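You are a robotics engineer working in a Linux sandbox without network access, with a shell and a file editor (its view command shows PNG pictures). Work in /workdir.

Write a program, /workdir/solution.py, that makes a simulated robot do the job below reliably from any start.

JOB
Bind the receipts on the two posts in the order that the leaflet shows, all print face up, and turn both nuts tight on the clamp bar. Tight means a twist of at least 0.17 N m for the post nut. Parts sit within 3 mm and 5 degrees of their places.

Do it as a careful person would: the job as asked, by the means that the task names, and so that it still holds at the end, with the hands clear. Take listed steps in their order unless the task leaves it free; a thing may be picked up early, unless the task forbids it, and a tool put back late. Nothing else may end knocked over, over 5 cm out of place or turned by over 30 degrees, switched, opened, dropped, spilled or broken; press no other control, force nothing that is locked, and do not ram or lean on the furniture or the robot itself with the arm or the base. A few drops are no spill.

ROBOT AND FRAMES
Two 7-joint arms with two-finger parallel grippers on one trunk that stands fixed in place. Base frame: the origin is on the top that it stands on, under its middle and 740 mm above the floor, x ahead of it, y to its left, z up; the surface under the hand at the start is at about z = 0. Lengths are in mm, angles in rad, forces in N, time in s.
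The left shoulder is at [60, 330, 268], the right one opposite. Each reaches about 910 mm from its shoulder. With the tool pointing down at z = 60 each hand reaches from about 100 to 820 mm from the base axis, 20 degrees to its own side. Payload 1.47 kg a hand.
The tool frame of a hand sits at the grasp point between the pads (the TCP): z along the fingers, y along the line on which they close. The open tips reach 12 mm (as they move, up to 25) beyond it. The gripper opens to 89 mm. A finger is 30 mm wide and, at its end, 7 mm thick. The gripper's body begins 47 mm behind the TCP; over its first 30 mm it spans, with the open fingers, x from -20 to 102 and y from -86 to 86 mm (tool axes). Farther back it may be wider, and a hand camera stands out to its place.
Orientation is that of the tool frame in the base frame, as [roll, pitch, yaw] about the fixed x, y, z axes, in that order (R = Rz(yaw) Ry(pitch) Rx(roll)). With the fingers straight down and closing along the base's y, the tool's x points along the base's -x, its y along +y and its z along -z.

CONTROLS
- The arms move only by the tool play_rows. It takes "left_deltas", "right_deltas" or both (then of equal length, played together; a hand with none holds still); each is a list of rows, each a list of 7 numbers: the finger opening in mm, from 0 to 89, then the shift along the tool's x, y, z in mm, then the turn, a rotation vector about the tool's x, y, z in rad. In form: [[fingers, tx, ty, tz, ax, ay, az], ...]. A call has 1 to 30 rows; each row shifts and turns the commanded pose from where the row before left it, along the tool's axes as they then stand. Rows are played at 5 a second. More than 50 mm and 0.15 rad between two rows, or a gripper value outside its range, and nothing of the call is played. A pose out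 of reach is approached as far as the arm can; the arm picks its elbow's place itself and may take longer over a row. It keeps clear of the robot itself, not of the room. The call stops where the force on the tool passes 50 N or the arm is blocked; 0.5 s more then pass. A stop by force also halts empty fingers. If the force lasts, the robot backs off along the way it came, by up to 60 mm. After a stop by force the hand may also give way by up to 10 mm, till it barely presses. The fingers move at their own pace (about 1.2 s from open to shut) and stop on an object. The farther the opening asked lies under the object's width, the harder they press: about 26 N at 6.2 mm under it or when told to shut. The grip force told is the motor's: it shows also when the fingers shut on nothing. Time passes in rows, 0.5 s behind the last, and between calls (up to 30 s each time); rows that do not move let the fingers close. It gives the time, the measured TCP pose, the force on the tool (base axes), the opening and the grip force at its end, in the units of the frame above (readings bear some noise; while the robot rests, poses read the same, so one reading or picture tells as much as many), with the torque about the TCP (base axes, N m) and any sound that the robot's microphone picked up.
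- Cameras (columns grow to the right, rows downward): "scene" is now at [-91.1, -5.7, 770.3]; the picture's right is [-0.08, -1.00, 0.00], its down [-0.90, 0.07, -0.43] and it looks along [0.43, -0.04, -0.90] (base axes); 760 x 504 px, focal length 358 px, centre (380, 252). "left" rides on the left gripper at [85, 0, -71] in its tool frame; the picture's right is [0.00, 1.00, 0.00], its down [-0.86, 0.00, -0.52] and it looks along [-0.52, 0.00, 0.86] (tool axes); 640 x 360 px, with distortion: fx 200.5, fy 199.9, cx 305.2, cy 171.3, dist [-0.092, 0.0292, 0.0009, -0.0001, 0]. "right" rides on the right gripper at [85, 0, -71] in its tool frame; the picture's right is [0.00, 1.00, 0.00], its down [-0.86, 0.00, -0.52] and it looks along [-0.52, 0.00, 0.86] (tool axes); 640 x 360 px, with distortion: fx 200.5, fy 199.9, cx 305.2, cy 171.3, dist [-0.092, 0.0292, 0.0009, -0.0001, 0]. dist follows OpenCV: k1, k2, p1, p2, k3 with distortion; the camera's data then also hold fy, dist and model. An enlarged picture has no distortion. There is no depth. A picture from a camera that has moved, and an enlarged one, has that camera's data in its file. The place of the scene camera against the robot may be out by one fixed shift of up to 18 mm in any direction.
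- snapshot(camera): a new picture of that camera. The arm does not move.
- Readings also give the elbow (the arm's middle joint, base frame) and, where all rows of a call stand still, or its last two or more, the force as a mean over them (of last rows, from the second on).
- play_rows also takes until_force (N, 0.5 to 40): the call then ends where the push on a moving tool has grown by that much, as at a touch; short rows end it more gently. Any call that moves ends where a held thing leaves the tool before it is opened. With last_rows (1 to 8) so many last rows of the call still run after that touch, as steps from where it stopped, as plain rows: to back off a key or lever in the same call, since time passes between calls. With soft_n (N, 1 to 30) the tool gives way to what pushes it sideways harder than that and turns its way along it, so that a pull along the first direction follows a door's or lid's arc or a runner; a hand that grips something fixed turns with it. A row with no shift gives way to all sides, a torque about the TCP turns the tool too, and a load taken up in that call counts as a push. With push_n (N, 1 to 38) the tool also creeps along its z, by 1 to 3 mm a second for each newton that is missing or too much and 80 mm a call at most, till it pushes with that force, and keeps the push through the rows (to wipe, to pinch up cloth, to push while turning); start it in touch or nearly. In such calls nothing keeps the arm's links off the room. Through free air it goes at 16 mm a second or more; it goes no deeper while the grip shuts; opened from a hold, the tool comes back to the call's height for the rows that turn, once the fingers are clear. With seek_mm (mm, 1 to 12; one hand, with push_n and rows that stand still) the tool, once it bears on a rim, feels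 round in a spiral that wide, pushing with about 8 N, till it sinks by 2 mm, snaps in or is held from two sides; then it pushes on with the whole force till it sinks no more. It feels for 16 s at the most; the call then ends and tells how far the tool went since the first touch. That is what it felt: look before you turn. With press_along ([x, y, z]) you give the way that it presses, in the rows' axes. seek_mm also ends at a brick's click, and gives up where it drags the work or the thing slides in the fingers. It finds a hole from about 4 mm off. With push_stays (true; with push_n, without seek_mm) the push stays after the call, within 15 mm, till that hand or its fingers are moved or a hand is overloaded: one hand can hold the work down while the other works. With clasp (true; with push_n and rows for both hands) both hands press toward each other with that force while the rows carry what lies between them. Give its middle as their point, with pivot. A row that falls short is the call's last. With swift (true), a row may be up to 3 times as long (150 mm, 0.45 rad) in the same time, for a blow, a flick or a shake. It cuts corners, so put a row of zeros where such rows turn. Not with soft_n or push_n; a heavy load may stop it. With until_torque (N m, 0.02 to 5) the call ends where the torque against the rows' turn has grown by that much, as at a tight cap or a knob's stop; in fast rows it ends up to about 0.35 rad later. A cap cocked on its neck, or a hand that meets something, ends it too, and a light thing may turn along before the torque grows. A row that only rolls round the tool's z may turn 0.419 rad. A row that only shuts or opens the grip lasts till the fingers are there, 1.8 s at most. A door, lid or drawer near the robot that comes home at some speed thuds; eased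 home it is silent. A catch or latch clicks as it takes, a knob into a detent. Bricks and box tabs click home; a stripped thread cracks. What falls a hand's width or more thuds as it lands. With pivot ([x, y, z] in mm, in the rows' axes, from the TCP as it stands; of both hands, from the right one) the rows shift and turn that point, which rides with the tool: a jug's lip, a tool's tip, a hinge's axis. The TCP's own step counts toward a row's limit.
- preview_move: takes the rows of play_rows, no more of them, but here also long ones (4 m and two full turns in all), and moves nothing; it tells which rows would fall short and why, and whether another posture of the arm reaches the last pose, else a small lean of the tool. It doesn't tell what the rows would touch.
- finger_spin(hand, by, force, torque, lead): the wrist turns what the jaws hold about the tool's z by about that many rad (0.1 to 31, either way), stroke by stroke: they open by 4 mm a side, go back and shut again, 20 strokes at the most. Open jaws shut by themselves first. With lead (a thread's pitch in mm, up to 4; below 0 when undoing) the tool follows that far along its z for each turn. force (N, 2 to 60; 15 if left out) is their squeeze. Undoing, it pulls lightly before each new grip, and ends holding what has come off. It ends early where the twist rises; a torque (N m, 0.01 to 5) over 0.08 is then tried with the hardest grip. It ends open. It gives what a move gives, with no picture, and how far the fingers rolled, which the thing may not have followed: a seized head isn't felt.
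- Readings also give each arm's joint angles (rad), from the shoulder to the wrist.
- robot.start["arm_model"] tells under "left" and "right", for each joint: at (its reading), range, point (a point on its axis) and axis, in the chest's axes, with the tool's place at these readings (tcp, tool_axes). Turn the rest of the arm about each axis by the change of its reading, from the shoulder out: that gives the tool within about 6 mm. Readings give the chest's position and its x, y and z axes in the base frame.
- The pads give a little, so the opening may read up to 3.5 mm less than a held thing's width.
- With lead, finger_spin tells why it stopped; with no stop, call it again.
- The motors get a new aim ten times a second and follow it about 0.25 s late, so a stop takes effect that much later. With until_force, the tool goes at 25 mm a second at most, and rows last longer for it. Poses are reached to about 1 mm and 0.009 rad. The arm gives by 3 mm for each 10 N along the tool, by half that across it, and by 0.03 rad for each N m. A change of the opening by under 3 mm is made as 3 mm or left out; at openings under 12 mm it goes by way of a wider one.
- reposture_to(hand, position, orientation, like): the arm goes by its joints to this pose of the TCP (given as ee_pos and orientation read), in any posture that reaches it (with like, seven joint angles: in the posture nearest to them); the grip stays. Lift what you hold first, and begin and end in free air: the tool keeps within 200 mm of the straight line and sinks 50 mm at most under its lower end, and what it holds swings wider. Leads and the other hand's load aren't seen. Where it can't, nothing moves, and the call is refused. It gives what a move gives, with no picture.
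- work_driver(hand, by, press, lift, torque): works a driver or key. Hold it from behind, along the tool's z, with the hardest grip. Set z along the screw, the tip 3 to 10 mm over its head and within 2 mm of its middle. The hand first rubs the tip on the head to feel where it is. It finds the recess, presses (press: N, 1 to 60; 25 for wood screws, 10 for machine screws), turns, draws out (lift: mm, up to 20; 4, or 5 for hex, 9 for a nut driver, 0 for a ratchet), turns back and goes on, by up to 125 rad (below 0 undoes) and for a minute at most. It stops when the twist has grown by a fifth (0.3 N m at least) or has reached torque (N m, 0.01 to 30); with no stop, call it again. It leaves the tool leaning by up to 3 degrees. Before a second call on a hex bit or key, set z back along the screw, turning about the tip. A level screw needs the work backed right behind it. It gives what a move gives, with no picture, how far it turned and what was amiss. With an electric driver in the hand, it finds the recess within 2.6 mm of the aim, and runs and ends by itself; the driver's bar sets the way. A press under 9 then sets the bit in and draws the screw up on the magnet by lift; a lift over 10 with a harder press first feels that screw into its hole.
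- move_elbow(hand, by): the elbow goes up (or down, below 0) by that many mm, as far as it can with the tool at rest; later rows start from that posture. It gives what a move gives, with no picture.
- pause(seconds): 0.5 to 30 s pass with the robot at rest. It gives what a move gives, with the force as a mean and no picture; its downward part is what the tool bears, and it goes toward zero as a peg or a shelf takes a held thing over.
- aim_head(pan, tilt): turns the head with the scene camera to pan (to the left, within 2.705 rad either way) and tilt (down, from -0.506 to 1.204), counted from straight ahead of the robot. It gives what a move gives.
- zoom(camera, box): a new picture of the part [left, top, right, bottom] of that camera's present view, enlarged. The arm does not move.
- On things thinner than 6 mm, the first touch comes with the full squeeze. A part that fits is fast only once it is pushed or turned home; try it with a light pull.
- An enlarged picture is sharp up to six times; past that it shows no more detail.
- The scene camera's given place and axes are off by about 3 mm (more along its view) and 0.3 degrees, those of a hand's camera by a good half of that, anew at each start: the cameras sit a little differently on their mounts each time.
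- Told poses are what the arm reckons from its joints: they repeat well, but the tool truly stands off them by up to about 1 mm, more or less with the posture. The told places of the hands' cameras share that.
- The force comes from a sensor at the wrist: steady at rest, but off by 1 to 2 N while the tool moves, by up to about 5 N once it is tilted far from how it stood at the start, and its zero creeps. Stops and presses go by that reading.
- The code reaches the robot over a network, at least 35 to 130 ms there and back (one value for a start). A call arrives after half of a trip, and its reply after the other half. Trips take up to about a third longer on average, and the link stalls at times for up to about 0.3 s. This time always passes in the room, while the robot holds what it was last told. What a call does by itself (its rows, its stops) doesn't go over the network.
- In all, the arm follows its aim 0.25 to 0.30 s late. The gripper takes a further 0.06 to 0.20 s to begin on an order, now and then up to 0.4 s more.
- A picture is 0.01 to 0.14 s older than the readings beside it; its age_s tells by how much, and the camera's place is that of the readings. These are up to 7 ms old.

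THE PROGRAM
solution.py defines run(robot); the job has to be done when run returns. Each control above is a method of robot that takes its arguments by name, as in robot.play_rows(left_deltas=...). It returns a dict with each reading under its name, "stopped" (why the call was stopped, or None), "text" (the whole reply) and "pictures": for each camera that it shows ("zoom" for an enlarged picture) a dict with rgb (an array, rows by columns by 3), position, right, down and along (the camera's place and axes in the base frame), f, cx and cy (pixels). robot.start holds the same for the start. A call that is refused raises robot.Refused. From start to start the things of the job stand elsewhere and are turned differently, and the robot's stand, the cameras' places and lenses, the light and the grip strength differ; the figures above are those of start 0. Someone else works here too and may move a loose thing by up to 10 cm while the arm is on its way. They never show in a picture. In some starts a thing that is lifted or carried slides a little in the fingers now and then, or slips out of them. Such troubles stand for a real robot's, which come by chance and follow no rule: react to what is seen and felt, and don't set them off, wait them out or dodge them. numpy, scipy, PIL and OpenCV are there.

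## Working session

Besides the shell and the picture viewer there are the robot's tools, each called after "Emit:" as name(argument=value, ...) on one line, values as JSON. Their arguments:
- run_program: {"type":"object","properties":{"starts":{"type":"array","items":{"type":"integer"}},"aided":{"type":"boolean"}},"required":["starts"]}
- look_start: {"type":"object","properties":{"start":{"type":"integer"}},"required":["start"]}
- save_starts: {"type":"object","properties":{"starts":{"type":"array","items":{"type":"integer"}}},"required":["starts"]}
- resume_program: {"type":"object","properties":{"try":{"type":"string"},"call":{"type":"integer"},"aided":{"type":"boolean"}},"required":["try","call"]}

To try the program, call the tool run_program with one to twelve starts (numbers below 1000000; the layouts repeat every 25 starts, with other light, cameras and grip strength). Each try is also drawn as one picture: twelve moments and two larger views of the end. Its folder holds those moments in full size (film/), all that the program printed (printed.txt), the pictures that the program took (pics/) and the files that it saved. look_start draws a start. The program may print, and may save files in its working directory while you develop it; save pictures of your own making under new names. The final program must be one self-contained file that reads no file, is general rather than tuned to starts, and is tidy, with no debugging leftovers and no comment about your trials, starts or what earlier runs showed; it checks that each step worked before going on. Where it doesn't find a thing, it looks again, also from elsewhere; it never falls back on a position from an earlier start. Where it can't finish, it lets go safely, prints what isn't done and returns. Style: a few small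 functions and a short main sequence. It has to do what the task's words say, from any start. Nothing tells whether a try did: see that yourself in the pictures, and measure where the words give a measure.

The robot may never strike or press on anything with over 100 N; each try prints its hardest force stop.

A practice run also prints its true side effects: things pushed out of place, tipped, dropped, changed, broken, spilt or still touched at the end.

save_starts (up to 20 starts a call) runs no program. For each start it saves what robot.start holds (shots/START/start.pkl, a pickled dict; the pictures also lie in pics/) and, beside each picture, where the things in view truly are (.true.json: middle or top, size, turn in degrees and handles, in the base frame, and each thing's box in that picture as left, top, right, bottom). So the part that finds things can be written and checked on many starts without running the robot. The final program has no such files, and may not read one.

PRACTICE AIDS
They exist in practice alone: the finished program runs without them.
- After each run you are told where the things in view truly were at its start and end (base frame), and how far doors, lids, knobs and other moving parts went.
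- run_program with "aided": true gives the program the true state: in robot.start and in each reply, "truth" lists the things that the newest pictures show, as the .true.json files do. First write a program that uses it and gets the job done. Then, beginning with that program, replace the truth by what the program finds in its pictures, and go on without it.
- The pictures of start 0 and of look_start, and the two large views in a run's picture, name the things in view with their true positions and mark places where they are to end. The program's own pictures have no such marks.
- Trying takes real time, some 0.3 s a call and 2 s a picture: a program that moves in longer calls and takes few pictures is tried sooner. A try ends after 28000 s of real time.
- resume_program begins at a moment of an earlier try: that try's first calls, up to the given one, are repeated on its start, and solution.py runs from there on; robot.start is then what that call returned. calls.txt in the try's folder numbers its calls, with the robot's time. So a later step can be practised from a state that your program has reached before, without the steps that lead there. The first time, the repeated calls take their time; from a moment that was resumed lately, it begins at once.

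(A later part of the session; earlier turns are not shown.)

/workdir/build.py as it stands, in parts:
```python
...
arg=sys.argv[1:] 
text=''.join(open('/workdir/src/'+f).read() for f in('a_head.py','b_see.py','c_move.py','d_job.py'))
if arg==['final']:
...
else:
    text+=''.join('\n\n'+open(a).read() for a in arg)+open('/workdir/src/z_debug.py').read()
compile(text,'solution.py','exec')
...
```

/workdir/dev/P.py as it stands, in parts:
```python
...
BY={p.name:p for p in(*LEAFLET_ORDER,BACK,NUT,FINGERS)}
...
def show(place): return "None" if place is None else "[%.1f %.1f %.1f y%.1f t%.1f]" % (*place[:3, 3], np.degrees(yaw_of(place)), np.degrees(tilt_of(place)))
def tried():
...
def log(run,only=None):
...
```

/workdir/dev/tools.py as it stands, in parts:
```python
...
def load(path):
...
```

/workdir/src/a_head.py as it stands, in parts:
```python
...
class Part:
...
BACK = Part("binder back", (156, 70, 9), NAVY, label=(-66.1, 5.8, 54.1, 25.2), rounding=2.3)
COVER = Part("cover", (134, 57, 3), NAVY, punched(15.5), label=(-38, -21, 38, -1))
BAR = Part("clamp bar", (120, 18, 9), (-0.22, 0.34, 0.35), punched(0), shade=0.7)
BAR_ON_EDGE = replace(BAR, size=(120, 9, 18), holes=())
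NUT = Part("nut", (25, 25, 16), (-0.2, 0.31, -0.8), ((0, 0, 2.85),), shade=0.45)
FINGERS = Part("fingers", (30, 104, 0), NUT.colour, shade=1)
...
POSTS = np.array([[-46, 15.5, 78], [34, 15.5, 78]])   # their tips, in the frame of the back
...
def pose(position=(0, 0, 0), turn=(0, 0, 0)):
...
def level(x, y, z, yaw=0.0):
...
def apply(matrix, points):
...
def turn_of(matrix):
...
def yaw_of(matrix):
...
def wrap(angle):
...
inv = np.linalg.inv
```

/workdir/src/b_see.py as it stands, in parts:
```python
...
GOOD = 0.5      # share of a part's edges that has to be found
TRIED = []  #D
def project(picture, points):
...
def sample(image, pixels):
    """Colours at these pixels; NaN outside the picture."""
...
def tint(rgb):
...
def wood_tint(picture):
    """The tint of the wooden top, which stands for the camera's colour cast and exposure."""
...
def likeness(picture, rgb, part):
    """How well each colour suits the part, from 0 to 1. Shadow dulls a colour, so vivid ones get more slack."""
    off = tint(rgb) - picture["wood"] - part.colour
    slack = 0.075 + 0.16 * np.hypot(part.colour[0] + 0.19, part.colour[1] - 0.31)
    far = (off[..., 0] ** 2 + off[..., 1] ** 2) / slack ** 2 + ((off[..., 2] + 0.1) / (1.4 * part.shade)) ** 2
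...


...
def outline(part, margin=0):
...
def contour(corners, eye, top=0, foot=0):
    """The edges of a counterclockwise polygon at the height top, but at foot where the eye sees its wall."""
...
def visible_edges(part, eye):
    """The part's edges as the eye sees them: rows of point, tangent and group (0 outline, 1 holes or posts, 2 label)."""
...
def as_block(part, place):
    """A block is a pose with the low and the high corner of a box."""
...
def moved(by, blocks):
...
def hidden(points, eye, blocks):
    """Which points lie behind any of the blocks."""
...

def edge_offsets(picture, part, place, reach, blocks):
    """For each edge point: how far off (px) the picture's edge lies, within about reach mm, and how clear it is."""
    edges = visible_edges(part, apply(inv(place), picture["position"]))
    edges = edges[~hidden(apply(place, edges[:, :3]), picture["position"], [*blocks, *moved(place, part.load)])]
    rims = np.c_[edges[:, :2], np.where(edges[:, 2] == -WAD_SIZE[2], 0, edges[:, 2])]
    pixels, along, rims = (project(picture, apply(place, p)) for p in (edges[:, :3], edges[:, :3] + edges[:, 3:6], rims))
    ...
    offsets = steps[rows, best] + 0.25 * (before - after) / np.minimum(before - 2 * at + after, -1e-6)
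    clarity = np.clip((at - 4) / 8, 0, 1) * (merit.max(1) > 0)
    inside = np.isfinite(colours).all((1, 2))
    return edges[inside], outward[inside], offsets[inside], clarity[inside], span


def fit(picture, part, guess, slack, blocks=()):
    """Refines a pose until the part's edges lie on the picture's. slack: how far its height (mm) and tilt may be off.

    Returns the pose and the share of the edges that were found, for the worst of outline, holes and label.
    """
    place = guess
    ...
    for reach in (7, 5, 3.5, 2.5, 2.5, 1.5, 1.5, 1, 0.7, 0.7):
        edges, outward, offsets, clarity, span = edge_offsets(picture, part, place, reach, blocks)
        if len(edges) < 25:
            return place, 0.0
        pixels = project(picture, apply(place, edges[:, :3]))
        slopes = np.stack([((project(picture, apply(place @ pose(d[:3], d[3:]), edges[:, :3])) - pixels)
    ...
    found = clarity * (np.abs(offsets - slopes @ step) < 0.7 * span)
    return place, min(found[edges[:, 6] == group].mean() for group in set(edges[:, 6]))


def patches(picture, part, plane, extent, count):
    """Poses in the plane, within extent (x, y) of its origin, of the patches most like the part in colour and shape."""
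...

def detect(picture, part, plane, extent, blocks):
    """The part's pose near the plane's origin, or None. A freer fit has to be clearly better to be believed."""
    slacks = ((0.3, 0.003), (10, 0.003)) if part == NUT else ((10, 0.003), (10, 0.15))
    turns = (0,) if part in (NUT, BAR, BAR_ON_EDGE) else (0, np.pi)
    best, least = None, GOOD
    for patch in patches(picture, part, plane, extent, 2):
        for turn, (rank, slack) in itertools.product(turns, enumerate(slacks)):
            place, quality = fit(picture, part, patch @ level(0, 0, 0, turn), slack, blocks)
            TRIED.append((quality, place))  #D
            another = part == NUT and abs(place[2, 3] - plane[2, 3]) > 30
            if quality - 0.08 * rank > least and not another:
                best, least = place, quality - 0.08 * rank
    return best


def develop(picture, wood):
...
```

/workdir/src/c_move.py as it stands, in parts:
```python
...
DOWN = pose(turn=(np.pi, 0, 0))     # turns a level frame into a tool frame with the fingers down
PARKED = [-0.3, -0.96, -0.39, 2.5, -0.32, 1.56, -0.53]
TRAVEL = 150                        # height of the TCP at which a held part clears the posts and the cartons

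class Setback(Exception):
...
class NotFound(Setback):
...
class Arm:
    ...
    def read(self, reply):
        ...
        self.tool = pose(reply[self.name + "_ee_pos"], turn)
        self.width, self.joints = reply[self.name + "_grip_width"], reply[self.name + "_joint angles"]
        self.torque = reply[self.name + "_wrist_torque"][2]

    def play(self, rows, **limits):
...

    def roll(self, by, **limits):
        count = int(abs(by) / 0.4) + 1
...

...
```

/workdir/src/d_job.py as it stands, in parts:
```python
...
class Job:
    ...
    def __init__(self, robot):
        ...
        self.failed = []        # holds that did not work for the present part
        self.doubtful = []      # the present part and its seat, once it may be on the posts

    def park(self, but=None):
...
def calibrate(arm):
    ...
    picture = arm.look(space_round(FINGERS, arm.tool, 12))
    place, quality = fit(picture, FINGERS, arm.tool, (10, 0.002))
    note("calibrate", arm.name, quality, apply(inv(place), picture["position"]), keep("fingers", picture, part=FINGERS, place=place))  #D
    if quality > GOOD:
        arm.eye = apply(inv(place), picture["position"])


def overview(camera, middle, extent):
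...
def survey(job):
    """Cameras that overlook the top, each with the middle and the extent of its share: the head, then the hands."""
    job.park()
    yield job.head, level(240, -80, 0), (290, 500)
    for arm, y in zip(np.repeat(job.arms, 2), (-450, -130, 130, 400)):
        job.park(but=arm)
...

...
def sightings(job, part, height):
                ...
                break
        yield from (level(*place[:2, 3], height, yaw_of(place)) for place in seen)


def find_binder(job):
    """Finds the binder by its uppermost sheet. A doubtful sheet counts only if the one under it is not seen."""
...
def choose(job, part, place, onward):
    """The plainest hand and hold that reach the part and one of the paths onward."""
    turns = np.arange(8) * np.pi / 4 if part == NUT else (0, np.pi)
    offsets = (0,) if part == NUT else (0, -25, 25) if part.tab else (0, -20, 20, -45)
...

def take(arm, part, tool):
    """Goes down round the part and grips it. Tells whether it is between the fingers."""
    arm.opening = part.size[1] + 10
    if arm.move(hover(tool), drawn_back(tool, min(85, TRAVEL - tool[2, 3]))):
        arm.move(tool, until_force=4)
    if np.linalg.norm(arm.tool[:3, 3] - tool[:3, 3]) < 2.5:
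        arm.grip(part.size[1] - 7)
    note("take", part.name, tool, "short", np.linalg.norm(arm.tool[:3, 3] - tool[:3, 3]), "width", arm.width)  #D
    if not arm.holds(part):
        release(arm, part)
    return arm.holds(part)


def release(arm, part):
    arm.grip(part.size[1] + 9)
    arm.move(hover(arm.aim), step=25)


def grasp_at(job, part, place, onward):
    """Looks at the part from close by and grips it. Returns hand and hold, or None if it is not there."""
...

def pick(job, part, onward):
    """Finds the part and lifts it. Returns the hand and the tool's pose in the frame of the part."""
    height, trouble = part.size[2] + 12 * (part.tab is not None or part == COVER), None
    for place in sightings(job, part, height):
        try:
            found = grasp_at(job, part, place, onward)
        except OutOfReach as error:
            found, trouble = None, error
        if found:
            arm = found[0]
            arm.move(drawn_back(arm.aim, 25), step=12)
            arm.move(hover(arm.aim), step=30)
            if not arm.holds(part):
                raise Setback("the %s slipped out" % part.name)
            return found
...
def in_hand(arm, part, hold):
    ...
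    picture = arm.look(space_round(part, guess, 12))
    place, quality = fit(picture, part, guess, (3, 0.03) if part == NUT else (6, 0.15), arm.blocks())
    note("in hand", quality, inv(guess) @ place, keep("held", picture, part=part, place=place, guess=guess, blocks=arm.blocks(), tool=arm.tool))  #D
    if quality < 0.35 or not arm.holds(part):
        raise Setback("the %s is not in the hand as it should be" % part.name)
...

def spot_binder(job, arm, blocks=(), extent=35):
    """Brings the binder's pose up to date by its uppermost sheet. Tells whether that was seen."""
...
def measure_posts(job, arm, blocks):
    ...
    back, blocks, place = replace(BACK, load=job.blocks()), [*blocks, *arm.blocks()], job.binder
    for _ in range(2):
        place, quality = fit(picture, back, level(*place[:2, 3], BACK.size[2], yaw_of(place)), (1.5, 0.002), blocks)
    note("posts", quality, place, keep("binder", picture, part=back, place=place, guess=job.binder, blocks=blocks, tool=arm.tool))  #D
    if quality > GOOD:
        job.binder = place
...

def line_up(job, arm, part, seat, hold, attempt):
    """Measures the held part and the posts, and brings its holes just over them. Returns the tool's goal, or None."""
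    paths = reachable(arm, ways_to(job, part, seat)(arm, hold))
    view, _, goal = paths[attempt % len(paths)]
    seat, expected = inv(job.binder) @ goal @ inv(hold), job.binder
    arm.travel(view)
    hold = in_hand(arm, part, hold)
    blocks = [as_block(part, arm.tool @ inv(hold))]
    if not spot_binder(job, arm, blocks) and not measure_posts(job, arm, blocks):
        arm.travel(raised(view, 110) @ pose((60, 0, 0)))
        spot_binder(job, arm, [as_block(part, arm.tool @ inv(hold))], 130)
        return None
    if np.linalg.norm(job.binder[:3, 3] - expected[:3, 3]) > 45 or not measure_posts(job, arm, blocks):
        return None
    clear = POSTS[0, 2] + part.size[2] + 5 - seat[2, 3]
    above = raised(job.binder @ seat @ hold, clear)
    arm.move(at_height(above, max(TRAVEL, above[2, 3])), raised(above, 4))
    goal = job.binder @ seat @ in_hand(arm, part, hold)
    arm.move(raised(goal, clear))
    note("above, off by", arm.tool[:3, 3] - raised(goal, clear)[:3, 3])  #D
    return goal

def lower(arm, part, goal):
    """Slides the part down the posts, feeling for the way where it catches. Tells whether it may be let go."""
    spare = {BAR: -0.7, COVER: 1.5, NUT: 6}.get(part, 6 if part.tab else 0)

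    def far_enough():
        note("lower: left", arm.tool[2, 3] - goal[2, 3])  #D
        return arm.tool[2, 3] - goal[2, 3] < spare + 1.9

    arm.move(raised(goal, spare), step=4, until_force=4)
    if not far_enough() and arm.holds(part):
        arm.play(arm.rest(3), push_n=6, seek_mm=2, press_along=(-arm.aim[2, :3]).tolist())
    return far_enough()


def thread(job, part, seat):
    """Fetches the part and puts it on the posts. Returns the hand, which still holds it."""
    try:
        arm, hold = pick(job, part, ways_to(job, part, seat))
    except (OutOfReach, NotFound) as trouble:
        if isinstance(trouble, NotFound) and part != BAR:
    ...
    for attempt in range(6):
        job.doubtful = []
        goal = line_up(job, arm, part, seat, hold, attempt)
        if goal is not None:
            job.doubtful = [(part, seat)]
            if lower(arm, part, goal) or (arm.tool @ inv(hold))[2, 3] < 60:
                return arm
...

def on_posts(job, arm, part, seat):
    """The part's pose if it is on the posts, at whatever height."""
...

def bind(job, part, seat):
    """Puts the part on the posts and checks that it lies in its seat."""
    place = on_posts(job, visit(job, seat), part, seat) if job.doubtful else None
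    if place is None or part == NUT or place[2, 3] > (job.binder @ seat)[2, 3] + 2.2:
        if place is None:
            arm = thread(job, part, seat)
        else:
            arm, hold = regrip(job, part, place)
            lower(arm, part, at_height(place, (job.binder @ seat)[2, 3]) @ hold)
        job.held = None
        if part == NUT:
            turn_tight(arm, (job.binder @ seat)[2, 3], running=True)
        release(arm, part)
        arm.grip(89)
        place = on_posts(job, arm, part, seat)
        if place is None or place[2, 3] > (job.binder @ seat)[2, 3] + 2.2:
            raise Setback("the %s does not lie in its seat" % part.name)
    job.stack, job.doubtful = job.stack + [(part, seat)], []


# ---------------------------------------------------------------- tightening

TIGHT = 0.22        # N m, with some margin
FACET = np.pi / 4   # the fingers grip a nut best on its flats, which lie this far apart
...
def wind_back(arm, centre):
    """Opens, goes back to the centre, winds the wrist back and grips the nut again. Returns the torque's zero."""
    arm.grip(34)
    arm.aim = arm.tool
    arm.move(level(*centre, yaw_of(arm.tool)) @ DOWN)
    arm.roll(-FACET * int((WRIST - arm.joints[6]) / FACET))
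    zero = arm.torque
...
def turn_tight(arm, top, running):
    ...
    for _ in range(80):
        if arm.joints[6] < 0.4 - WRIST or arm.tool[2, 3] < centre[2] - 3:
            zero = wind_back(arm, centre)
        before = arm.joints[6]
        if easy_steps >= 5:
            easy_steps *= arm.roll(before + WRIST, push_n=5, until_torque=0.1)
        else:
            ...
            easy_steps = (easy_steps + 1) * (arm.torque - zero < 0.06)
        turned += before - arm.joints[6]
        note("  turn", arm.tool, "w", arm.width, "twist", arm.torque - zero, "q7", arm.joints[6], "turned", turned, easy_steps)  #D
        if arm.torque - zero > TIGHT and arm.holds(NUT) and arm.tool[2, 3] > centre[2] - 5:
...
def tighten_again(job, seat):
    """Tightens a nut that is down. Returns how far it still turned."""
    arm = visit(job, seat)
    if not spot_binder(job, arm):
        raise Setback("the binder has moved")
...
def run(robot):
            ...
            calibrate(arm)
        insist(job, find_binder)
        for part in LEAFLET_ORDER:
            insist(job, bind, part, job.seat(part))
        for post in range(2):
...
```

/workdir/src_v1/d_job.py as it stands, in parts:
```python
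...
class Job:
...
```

View /workdir/view/a.png

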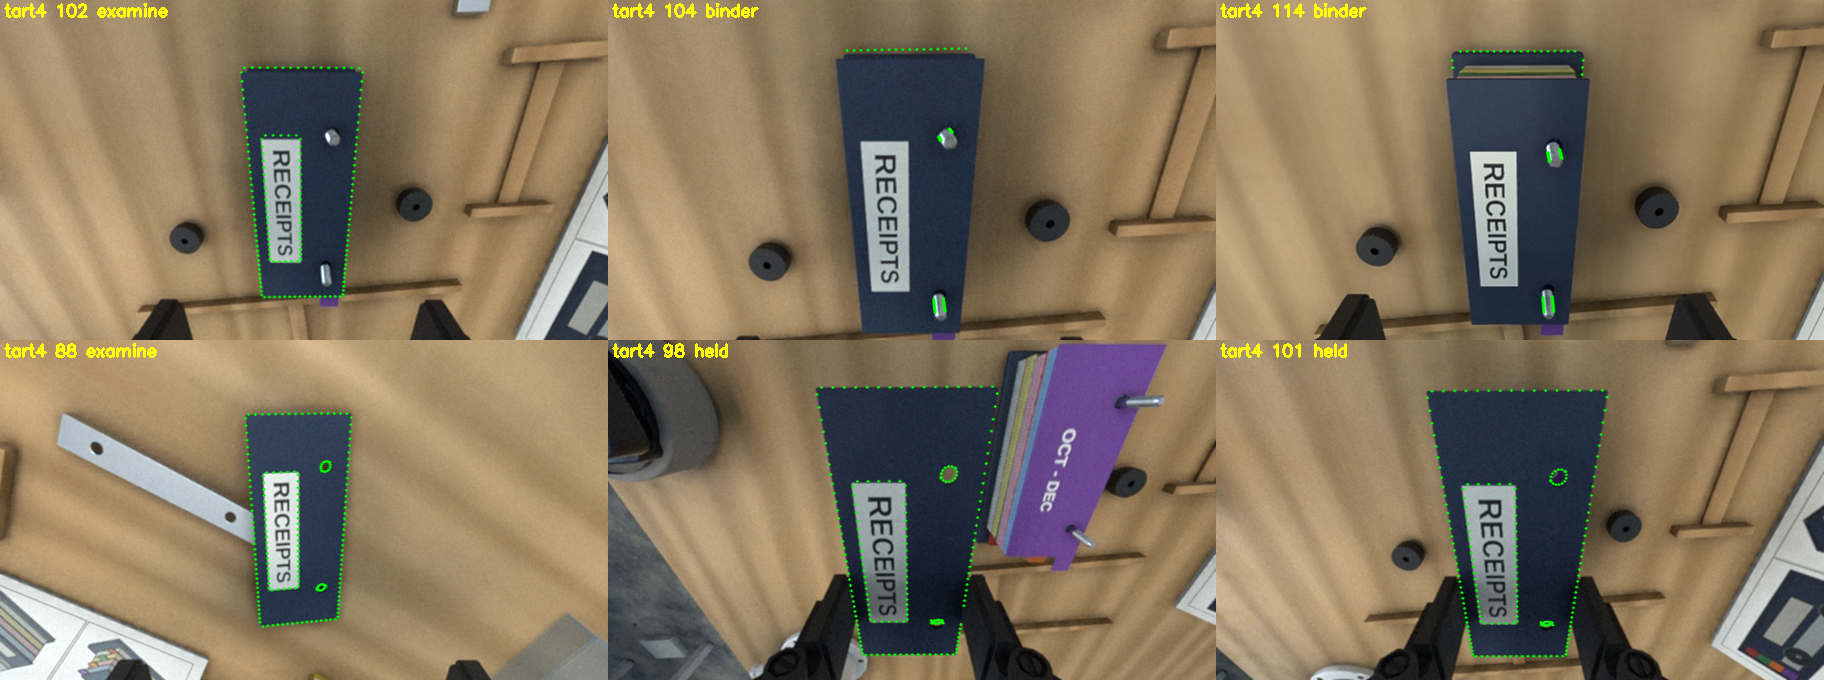

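```bash
cd /workdir && cat > dev/col.py <<'E'
from P import *
import collections
R=collections.defaultdict(list)
for d in sorted(glob.glob('/workdir/runs/0*/log.pkl')):
    if int(d.split('/')[-2][:3])<24: continue
    for e in log(d.split('/')[-2]):
        if e['tag']!='examine' or e['part'].load: continue
        del TRIED[:];pic=e['picture'];part=e['part']
        T=detect(pic,part,e['place'],(35,35),e['blocks'])
        if T is None or max(t[0] for t in TRIED)<.7: continue
        o=outline(part,-3);X=np.vstack([np.linspace(a,b,6) for a,b in zip(o,np.roll(o,1,0))])
        rgb=sample(pic['smooth'],project(pic,apply(T,np.c_[X,np.zeros(len(X))]))[None])[0]
        R[part.name].append((*np.nanmedian(tint(rgb)-pic['wood'],0),np.nanmedian(likeness(pic,rgb,part))))
for k,v in R.items():
    v=np.array(v);print(k,len(v),BY[k].colour,'min',v.min(0),'max',v.max(0))
N=[]
for s in range(40):
    st=pickle.load(open('/workdir/shots/%d/start.pkl'%s,'rb'));pic=st['pictures']['scene'];pic=develop(pic,wood_tint(pic))
    t=json.load(open('/workdir/shots/%d/pics/000_scene.true.json'%s))
    t=t if isinstance(t,list) else t.get('things')
    for o in t:
        if o['name']=='post nut':
            l,tp,r,b=o['box'];c=pic['smooth'][int(tp):int(b)+1,int(l):int(r)+1].reshape(-1,3)
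            c=c[np.argsort(c.sum(1))[len(c)//10:len(c)//3]];N.append((*np.median(tint(c)-pic['wood'],0),np.median(likeness(pic,c,NUT))))
N=np.array(N);print(np.percentile(N,[0,5,25,50,75,95,100],axis=0))
E
python dev/col.py
```

```text
white wad 14 (-0.2, 0.28, 0.5) min [-0.22  0.26  0.13  0.96] max [-0.18  0.3   0.68  1.  ]
binder back 5 (-0.37, 0.57, -0.62) min [-0.38  0.54 -0.61  0.92] max [-0.32  0.58 -0.44  1.  ]
red divider 5 (0.79, 0.26, -0.31) min [ 0.69  0.24 -0.71  0.98] max [ 0.84  0.26 -0.29  1.  ]
yellow wad 7 (-0.15, -0.22, 0.36) min [-0.17 -0.24  0.26  0.99] max [-0.12 -0.2   0.49  1.  ]
green divider 5 (-0.93, -0.2, -0.37) min [-0.96 -0.22 -0.65  0.97] max [-0.83 -0.17 -0.31  1.  ]
pink wad 6 (0.11, 0.38, 0.3) min [0.1  0.36 0.18 0.95] max [0.14 0.39 0.52 1.  ]
orange divider 6 (0.4, -0.4, -0.05) min [ 0.36 -0.43 -0.31  0.93] max [ 0.41 -0.26  0.13  1.  ]
blue wad 8 (-0.44, 0.5, 0.3) min [-0.47  0.47  0.04  0.67] max [-0.43  0.52  0.46  1.  ]
purple divider 4 (0.2, 0.99, -0.12) min [ 0.16  0.91 -0.41  0.99] max [ 0.22  0.98 -0.1   1.  ]
cover 9 (-0.37, 0.57, -0.62) min [-0.4   0.55 -0.8   0.99] max [-0.35  0.6  -0.56  1.  ]
clamp bar 4 (-0.22, 0.34, 0.35) min [-0.24  0.33  0.13  0.97] max [-0.22  0.36  0.31  1.  ]
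nut 19 (-0.2, 0.31, -0.8) min [-0.28  0.32 -1.    0.48] max [-0.19  0.38 -0.55  0.99]
[[-0.21  0.2  -1.09  0.28]
 [-0.18  0.24 -1.    0.48]
 [-0.17  0.26 -0.84  0.68]
 [-0.15  0.27 -0.75  0.84]
 [-0.14  0.28 -0.69  0.92]
 [-0.12  0.3  -0.57  0.97]
 [-0.1   0.33 -0.4   0.99]]
```

```bash
cd /workdir && cat > dev/ed.py <<'E'
def sub(f,a,b,n=1):
    f='/workdir/src/'+{'a':'a_head.py','b':'b_see.py','c':'c_move.py','d':'d_job.py','z':'z_debug.py'}[f]
    s=open(f).read(); assert s.count(a)>=1,(f,a); assert n==0 or s.count(a)==n,(f,a,s.count(a)); open(f,'w').write(s.replace(a,b))
def func(f,name,new):
    """replaces a top-level function (or, with leading spaces in name, a method)"""
    import re
    p='/workdir/src/'+{'a':'a_head.py','b':'b_see.py','c':'c_move.py','d':'d_job.py','z':'z_debug.py'}[f]
    s=open(p).read();ind=name[:len(name)-len(name.lstrip())];name=name.strip()
    m=re.search(r'^%sdef %s\(.*\n(?:(?:%s[ ]+.*)?\n)*'%(ind,name,ind),s,re.M);assert m,name
    old=m.group(0);tail=old[len(old.rstrip('\n')):]
    open(p,'w').write(s[:m.start()]+(new.strip('\n')+tail if new else '')+s[m.end():])
E
cd dev && python - <<'E'
from ed import *
sub('a','NUT = Part("nut", (25, 25, 16), (-0.2, 0.31, -0.8), ((0, 0, 2.85),), shade=0.45)','NUT = Part("nut", (25, 25, 16), (-0.2, 0.31, -0.85), ((0, 0, 2.85),), shade=0.5)')
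sub('b','''    """How well each colour suits the part, from 0 to 1. Shadow dulls a colour, so vivid ones get more slack."""''','''    """How well each colour suits the part, from 0 to 1. Vivid colours and black shift most with the light."""''')
sub('b','slack = 0.075 + 0.16 * np.hypot(part.colour[0] + 0.19, part.colour[1] - 0.31)','slack = 0.075 + 0.16 * np.hypot(part.colour[0] + 0.19, part.colour[1] - 0.31) + 0.04 * (part == NUT)')
sub('b','''def edge_offsets(picture, part, place, reach, blocks):
    """For each edge point: how far off (px) the picture's edge lies, within about reach mm, and how clear it is."""
    edges = visible_edges(part, apply(inv(place), picture["position"]))
    edges = edges[~hidden(apply(place, edges[:, :3]), picture["position"], [*blocks, *moved(place, part.load)])]
''','''def edges_in_view(picture, part, place, blocks):
    edges = visible_edges(part, apply(inv(place), picture["position"]))
    points = apply(place, edges[:, :3])
    pixels = project(picture, points)
    framed = ((pixels > 8) & (pixels + 8 < picture["rgb"].shape[1::-1])).all(1)
    return edges[framed & ~hidden(points, picture["position"], [*blocks, *moved(place, part.load)])]


def edge_offsets(picture, part, place, edges, reach):
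    """For each edge point: how far off (px) the picture's edge lies, within about reach mm, and how clear it is."""
''')
sub('b','''    clarity = np.clip((at - 4) / 8, 0, 1) * (merit.max(1) > 0)
    inside = np.isfinite(colours).all((1, 2))
    return edges[inside], outward[inside], offsets[inside], clarity[inside], span
''','''    return outward, offsets, np.clip((at - 4) / 8, 0, 1) * (merit.max(1) > 0), span
''')
sub('b','''    Returns the pose and the share of the edges that were found, for the worst of outline, holes and label.
''','''    Returns the pose and, for each group of edges in view, the share that was found; the outline comes first.
''')
sub('b','''        edges, outward, offsets, clarity, span = edge_offsets(picture, part, place, reach, blocks)
        if len(edges) < 25:
            return place, 0.0
''','''        edges = edges_in_view(picture, part, place, blocks)
        if len(edges) < 25:
            return place, [0.0]
        outward, offsets, clarity, span = edge_offsets(picture, part, place, edges, reach)
''')
sub('b','return place, min(found[edges[:, 6] == group].mean() for group in set(edges[:, 6]))','return place, [found[edges[:, 6] == group].mean() for group in np.unique(edges[:, 6])]')
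func('b','detect','''
def detect(picture, part, plane, extent, blocks):
    """The part's pose at or near the plane's origin, or None. A freer fit has to be clearly better to be believed."""
    slacks = ((0.3, 0.003), (10, 0.003)) if part == NUT else ((10, 0.003), (10, 0.15))
    turns = (0,) if part in (NUT, BAR, BAR_ON_EDGE) or part.load else (0, np.pi)
    guesses = [patch @ level(0, 0, 0, turn) for patch in patches(picture, part, plane, extent, 2) for turn in turns]
    best, least = None, GOOD
    for guess, (rank, slack) in itertools.product(guesses + [plane], enumerate(slacks)):
        place, shares = fit(picture, part, guess, slack, blocks)
        TRIED.append((min(shares), place))  #D
        another = part == NUT and abs(place[2, 3] - plane[2, 3]) > 30
        if min(shares) - 0.08 * rank > least and not another and coloured(picture, part, place, blocks):
            best, least = place, min(shares) - 0.08 * rank
    return best
''')
sub('b','''def detect(''','''def coloured(picture, part, place, blocks):
    """Whether the rim of the part's top has its colour, as far as it is in view."""
    corners = outline(replace(part, tab=None), -3)
    points = apply(place, contour(corners, np.zeros(3))[:, :3])
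    points = points[~hidden(points, picture["position"], [*blocks, *moved(place, part.load)])]
    return len(points) > 0 and likeness(picture, sample(picture["smooth"], project(picture, points[None])), part).mean() > 0.25


def detect(''')
sub('c','''        self.width, self.joints = reply[self.name + "_grip_width"], reply[self.name + "_joint angles"]
        self.torque = reply[self.name + "_wrist_torque"][2]
''','''        self.width, self.torque = reply[self.name + "_grip_width"], reply[self.name + "_wrist_torque"][2]
        self.wrist = -self.side * reply[self.name + "_joint angles"][6]     # grows as the tool rolls clockwise
''')
sub('c','''    def roll(self''','''    def sink(self, goal):
        """Goes straight down until it touches. The first legs are short, and each makes up for the play in the joints."""
        top, trim = self.aim[2, 3], np.zeros(2)
        for z in [*np.arange(top - 4, max(top - 38, goal[2, 3] + 2), -4), goal[2, 3]]:
            trim += 0.6 * (self.aim[:2, 3] - trim - self.tool[:2, 3])
            touched = not self.move(level(*trim, 0) @ at_height(goal, z), step=5, until_force=4)
            ERR.append(np.linalg.norm(self.tool[:2, 3] - goal[:2, 3]))  #D
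            if touched:
                break
        note("sink", np.array(ERR)); del ERR[:]  #D

    def roll(self''')
sub('c','''TRAVEL = 150 ''','''ERR = []  #D
TRAVEL = 150 ''')
d='d'
sub(d,'''        self.doubtful = []      # the present part and its seat, once it may be on the posts
''','''        self.begun = []         # the present part and its seat: it may be on the posts already
''')
sub(d,'''    place, quality = fit(picture, FINGERS, arm.tool, (10, 0.002))''','''    place, (quality,) = fit(picture, FINGERS, arm.tool, (10, 0.002))''')
sub(d,'''    job.park()
    yield job.head, level(240, -80, 0), (290, 500)
''','''    for _ in range(2):
        job.park()
        yield job.head, level(240, -80, 0), (290, 500)
''')
sub(d,'''        yield from (level(*place[:2, 3], height, yaw_of(place)) for place in seen)''','''        yield from (level(*place[:2, 3], height, yaw_of(place)) for place in sorted(seen, key=lambda at: at[1, 3]))''')
func(d,'find_binder','''
def place_binder(job, top, seat, place):
    """Takes the binder's pose from that of its uppermost sheet. The posts hide which way round a sheet lies."""
    yaw = yaw_of(place)
    if top != BACK:
        yaw = yaw_of(job.binder) + wrap(2 * (yaw - yaw_of(job.binder))) / 2
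    job.binder = level(*place[:2, 3], BACK.size[2], yaw) @ level(-seat[0, 3], 0, 0)


def find_binder(job):
    """Finds the binder by its uppermost sheet. The present part counts as that only if the one under it is not seen."""
    for top, seat in (top_sheet(job.stack), top_sheet(job.stack + job.begun)):
        for place in sightings(job, replace(top, load=()), BACK.size[2] + seat[2, 3]) if False else sightings(job, top, BACK.size[2] + seat[2, 3]):
            return place_binder(job, top, seat, place)
    raise NotFound("the binder is not to be seen")
'''.replace("sightings(job, replace(top, load=()), BACK.size[2] + seat[2, 3]) if False else ",""))
sub('b'," or part.load else (0, np.pi)"," else (0, np.pi)")
func(d,'take','''
def take(arm, part, tool):
    """Goes down round the part and grips it. Tells whether it is between the fingers.

    The fingers reach farther as they shut, so the hand feels for what lies under the part and leaves room for that.
    """
    arm.opening = part.size[1] + 10
    growth = fingertip(part.size[1]) - fingertip(arm.opening)
    if arm.move(hover(tool), drawn_back(tool, min(85, TRAVEL - tool[2, 3]))):
        arm.move(drawn_back(tool, -growth - 1), until_force=4)
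    short = growth - (inv(tool) @ arm.tool)[2, 3]
    if short < 4:
        arm.move(drawn_back(tool, max(0, short - 0.3)))
        arm.grip(part.size[1] - 7)
    note("take", part.name, tool, "short", short, (inv(tool) @ arm.tool)[:3, 3], "width", arm.width)  #D
    if not arm.holds(part):
        release(arm, part)
    return arm.holds(part)
''')
func(d,'pick','''
def pick(job, part, onward):
    """Finds the part and lifts it. Returns the hand and the tool's pose in the frame of the part."""
    for place in sightings(job, part, part.size[2] + 12 * (part.tab is not None or part == COVER)):
        found = grasp_at(job, part, place, onward)
        if found:
            arm = found[0]
            arm.move(drawn_back(arm.aim, 25), step=12)
            arm.move(hover(arm.aim), step=30)
            if not arm.holds(part):
                raise Setback("the %s slipped out" % part.name)
            return found
    raise NotFound("the %s is not to be seen" % part.name)
''')
sub(d,'''    place, quality = fit(picture, part, guess, (3, 0.03) if part == NUT else (6, 0.15), arm.blocks())
    note("in hand", quality,''','''    place, shares = fit(picture, part, guess, (3, 0.03) if part == NUT else (6, 0.15), arm.blocks())
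    note("in hand", np.array(shares),''')
sub(d,"if quality < 0.35 or not arm.holds(part):","if shares[0] < GOOD or not arm.holds(part):")
func(d,'spot_binder','''
def spot_binder(job, arm, stack, blocks=(), extent=35):
    """Brings the binder's pose up to date by the uppermost sheet of this stack. Tells whether that was seen."""
    top, seat = top_sheet(stack)
    place = examine(arm, top, job.binder @ seat, blocks, extent)
    if place is not None:
        place_binder(job, top, seat, place)
    return place is not None
''')
sub(d,'''        place, quality = fit(picture, back, level(*place[:2, 3], BACK.size[2], yaw_of(place)), (1.5, 0.002), blocks)
    note("posts", quality,''','''        place, shares = fit(picture, back, level(*place[:2, 3], BACK.size[2], yaw_of(place)), (1.5, 0.002), blocks)
    note("posts", np.array(shares),''')
sub(d,'''    if quality > GOOD:
        job.binder = place
    return quality > GOOD
''','''    seen = shares[0] > GOOD and min(shares) > 0.3
    if seen:
        job.binder = place
    return seen
''')
func(d,'line_up','''
def line_up(job, arm, part, seat, hold, attempt):
    """Measures the held part and the posts, and brings its holes just over them. Returns the tool's goal, or None."""
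    paths = reachable(arm, ways_to(job, part, seat)(arm, hold))
    view, _, goal = paths[attempt % len(paths)]
    seat, expected = inv(job.binder) @ goal @ inv(hold), job.binder
    arm.travel(view)
    hold = in_hand(arm, part, hold)
    blocks = [as_block(part, arm.tool @ inv(hold))]
    if not spot_binder(job, arm, job.stack, blocks) and not measure_posts(job, arm, blocks):
        arm.travel(raised(view, 110) @ pose((60, 0, 0)))
        spot_binder(job, arm, job.stack, [as_block(part, arm.tool @ inv(hold))], 130)
        return None
    shifted = np.linalg.norm(apply(job.binder, POSTS) - apply(expected, POSTS), axis=1).max() > 45
    if shifted or not measure_posts(job, arm, blocks):
        return None
    above = raised(job.binder @ seat @ hold, POSTS[0, 2] + 14 + part.size[2] - seat[2, 3])
    arm.move(at_height(above, max(TRAVEL, above[2, 3])), above)
    return job.binder @ seat @ in_hand(arm, part, hold)
''')
func(d,'lower','''
def lower(arm, part, goal):
    """Slides the part down the posts, feeling for the way where it catches. Tells whether it may be let go."""
    goal = raised(goal, {BAR: -0.7, COVER: 1.5, NUT: 6}.get(part, 6 if part.tab else 0))

    def caught():
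        return arm.tool[2, 3] > goal[2, 3] + 1.9 and arm.holds(part)

    arm.sink(goal)
    note("lower: left", arm.tool[2, 3] - goal[2, 3])  #D
    for _ in range(2):
        if caught():
            arm.move(at_height(arm.aim, goal[2, 3]), step=4, until_force=7)
            note("pushed: left", arm.tool[2, 3] - goal[2, 3])  #D
        if caught():
            arm.play(arm.rest(3), push_n=6, seek_mm=2, press_along=(-arm.aim[2, :3]).tolist())
            note("sought: left", arm.tool[2, 3] - goal[2, 3])  #D
    return not caught()
''')
sub(d,'''        job.doubtful = []
        goal = line_up''','''        goal = line_up''')
sub(d,'''            job.doubtful = [(part, seat)]
''','')
func(d,'on_posts','')
func(d,'visit','''
def visit(job):
    """Brings an empty hand to where it sees the binder from the side, and returns it."""
    def effort(arm, view):
        return awkwardness(job, arm, BAR, view) + (2 if arm.parked else abs(arm.twist(view) - arm.twist(arm.aim)) / 3)

    views = [viewpoint(job.binder @ level(0, 0, 0, turn) @ DOWN, side) for turn in (0, np.pi) for side in (1, -1)]
    for arm, view in sorted(itertools.product(job.arms, views), key=lambda option: effort(*option)):
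        job.park(but=arm)
        if abs(arm.twist(view)) < 2.95 and arm.reaches([view]):
            arm.opening = 89
            arm.travel(view)
            return arm
    raise Setback("no hand reaches the binder")


def on_posts(job, part, seat):
    """The part's pose if it is on the posts, at whatever height."""
    arm, model = visit(job), replace(part, load=() if part == NUT else moved(inv(seat), POST_BLOCKS))
    place = examine(arm, model, job.binder @ seat) if spot_binder(job, arm, job.stack + [(part, seat)]) else None
    if place is None or not measure_posts(job, arm, [as_block(part, place)]):
        return None
    place = min(symmetric(part, place), key=lambda same: np.linalg.norm(turn_of(inv(job.binder @ seat) @ same)))
    off = inv(job.binder @ seat) @ place
    note("on posts", part.name, off)  #D
    return place if np.abs(off[:2, 3]).max() < 6 and off[2, 3] > -4 else None
''')
func(d,'bind','''
def bind(job, part, seat):
    """Puts the part on the posts and checks that it lies in its seat."""
    def seated():
        return place is not None and place[2, 3] < (job.binder @ seat)[2, 3] + 2.2

    place = on_posts(job, part, seat) if job.begun else None
    job.begun = [(part, seat)]
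    if part == NUT or not seated():
        if place is None:
            arm = thread(job, part, seat)
        else:
            arm, hold = regrip(job, part, place)
            lower(arm, part, at_height(place, (job.binder @ seat)[2, 3]) @ hold)
        job.held = None
        if part == NUT:
            turn_tight(arm, (job.binder @ seat)[2, 3], running=True)
        release(arm, part)
        place = on_posts(job, part, seat)
        if not seated():
            raise Setback("the %s does not lie in its seat" % part.name)
    job.stack, job.begun = job.stack + job.begun, []
''')
sub(d,"    arm.grip(34)\n","    arm.grip(37)\n")
sub(d,"int((WRIST - arm.joints[6]) / FACET)","int((WRIST + arm.wrist) / FACET)")
sub(d,"if arm.joints[6] < 0.4 - WRIST or","if arm.wrist > WRIST - 0.4 or")
sub(d,"before = arm.joints[6]","before = arm.wrist")
sub(d,"arm.roll(before + WRIST,","arm.roll(WRIST - before,")
sub(d,"turned += before - arm.joints[6]","turned += arm.wrist - before")
sub(d,'"q7", arm.joints[6]','"wrist", arm.wrist')
sub(d,'''    arm = visit(job, seat)
    if not spot_binder(job, arm):''','''    if not spot_binder(job, visit(job), job.stack):''')
sub(d,'''        insist(job, find_binder)
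''','''        insist(job, find_binder)
        insist(job, set_aside, COVER)       # it may lie on parts that go on before it
''')
E
cd .. && python build.py && grep -n "doubtful\|joints" solution.py; python -m pyflakes solution.py 2>/dev/null | head
```

```text
1140 lines
432:        """Goes straight down until it touches. The first legs are short, and each makes up for the play in the joints."""
1103:    lines = [l for l in reply["text"].splitlines() if not l.startswith(("left_", "right_", "time", "chest", "head", "left joints", "right joints", "stopped", "picture"))]
```

```bash
cd /workdir && cat > dev/re_ex.py <<'E'
"""re_ex.py RUNGLOB [regex]: redo all examine pictures; print those whose verdict changed"""
from P import *
for d in sorted(glob.glob('/workdir/runs/'+sys.argv[1])):
    old={}
    for l in open(d+'/printed.txt'):
        m=re.match(r".* examine .*?\[(?:'(\d\.\d+) \[([^\]]*)\].*)?\] (\d+)$",l)
        if m: old[int(m[3])]=(float(m[1] or 0),m[2])
    n=0;t0=time.time()
    for i,e in enumerate(log(d.split('/')[-1])):
        if e['tag']!='examine' or (len(sys.argv)>2 and not re.search(sys.argv[2],e['part'].name)): continue
        del TRIED[:];T=detect(e['picture'],e['part'],e['place'],(e['extent'],)*2,e['blocks']);n+=1
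        q,o=old.get(i,(0,None))
        dz=0 if T is None or o is None else np.abs(np.array(o.split()[:3],float)-T[:3,3]).max()
        if (T is None)!=(q<=.5) or dz>3: print(d[-10:],i,e['part'].name,'old',q,o,'new',show(T),tried()[:1])
    print(d,n,'%.0fs'%(time.time()-t0))
E
python dev/re_ex.py '024_start[04]'
```

```text
024_start0 83 orange divider old 0.52 584.4 259.9 50.3 y-89.5 t5.8 new None ['0.52 [584.4 259.9 50.3 y-89.5 t5.8]']
024_start0 84 orange divider old 0.54 595.4 208.3 42.6 y-87.4 t4.2 new None ['0.54 [595.4 208.3 42.6 y-87.4 t4.2]']
024_start0 86 orange divider old 0.56 583.7 262.1 50.8 y94.9 t4.6 new None ['0.56 [583.7 262.1 50.8 y94.9 t4.6]']
/workdir/runs/024_start0 73 28s
024_start4 140 nut old 0.3 305.5 -26.4 84.1 y-93.3 t0.0 new [327.0 -17.0 97.0 y-93.4 t0.0] ['0.65 [327.0 -17.0 97.0 y-93.4 t0.0]']
024_start4 199 nut old 1.0 198.5 -20.9 19.1 y-0.2 t0.0 new [199.7 -20.9 16.0 y-0.7 t0.0] ['1.00 [199.7 -20.9 16.0 y-0.7 t0.0]']
/workdir/runs/024_start4 138 44s
```

```bash
cd /workdir && cat > dev/s.py <<'E'
"""s.py RUNGLOB : compact summary of runs"""
import sys,re,glob
for d in sorted(glob.glob('/workdir/runs/'+sys.argv[1]),key=lambda s:(s.split('/')[-1][:3],int(s.split('start')[-1]))):
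    out=[];cur=''
    for l in open(d+'/printed.txt'):
        l=l.rstrip();m=re.match(r' *(\d+) #(\d+) (.*)',l);t,c,b=(m[1],m[2],m[3].strip()) if m else ('','',l)
        if b.startswith('take '):
            n=b[5:].split(' [')[0];w=float(b.split()[-1]);s=float(b.split('short ')[1].split()[0])
            W={'nut':25,'cover':57,'clamp bar':18}.get(n,55)
            out.append('|%s'%n.split()[0][:3]+('' if abs(w-W)<2.5 else '(MISS#%s s%.1f w%.0f)'%(c,s,w)))
        elif b.startswith('choose '):
            v=[float(x) for x in re.findall(r'-?[\d.]+',b)]
            if v[2]: out.append('<lean%.2f%s>'%(v[2],b[7]))
        elif re.match('(lower|pushed|sought): left',b):
            v=float(b.split()[-1])
            if v>1.9 or b[0]!='l': out.append('%s%.0f'%(b[0].upper(),v))
        elif b.startswith('turn '): cur=(float(b.split('turned ')[1].split()[0]),float(b.split('twist ')[1].split()[0]))
        elif b.startswith('!') and ('reach' in b or 'blocked' in b or '50 N' in b): out.append('[!#%s %s]'%(c,'reach' if 'reach' in b else 'STOP'))
        elif not m: out.append('\n   '+b[:150]+('  (after #%s)'%last if b.startswith('Setback') else '')+'\n  ')
        if cur and not b.startswith(('turn','!')): out.append('T%.1f/%.2f'%cur);cur=''
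        if m: last=c
    print(d.split('/')[-1],' '.join(out).replace('\n   \n','\n').replace('\n   \n','\n').rstrip())
E
```

```text
(no output)
```

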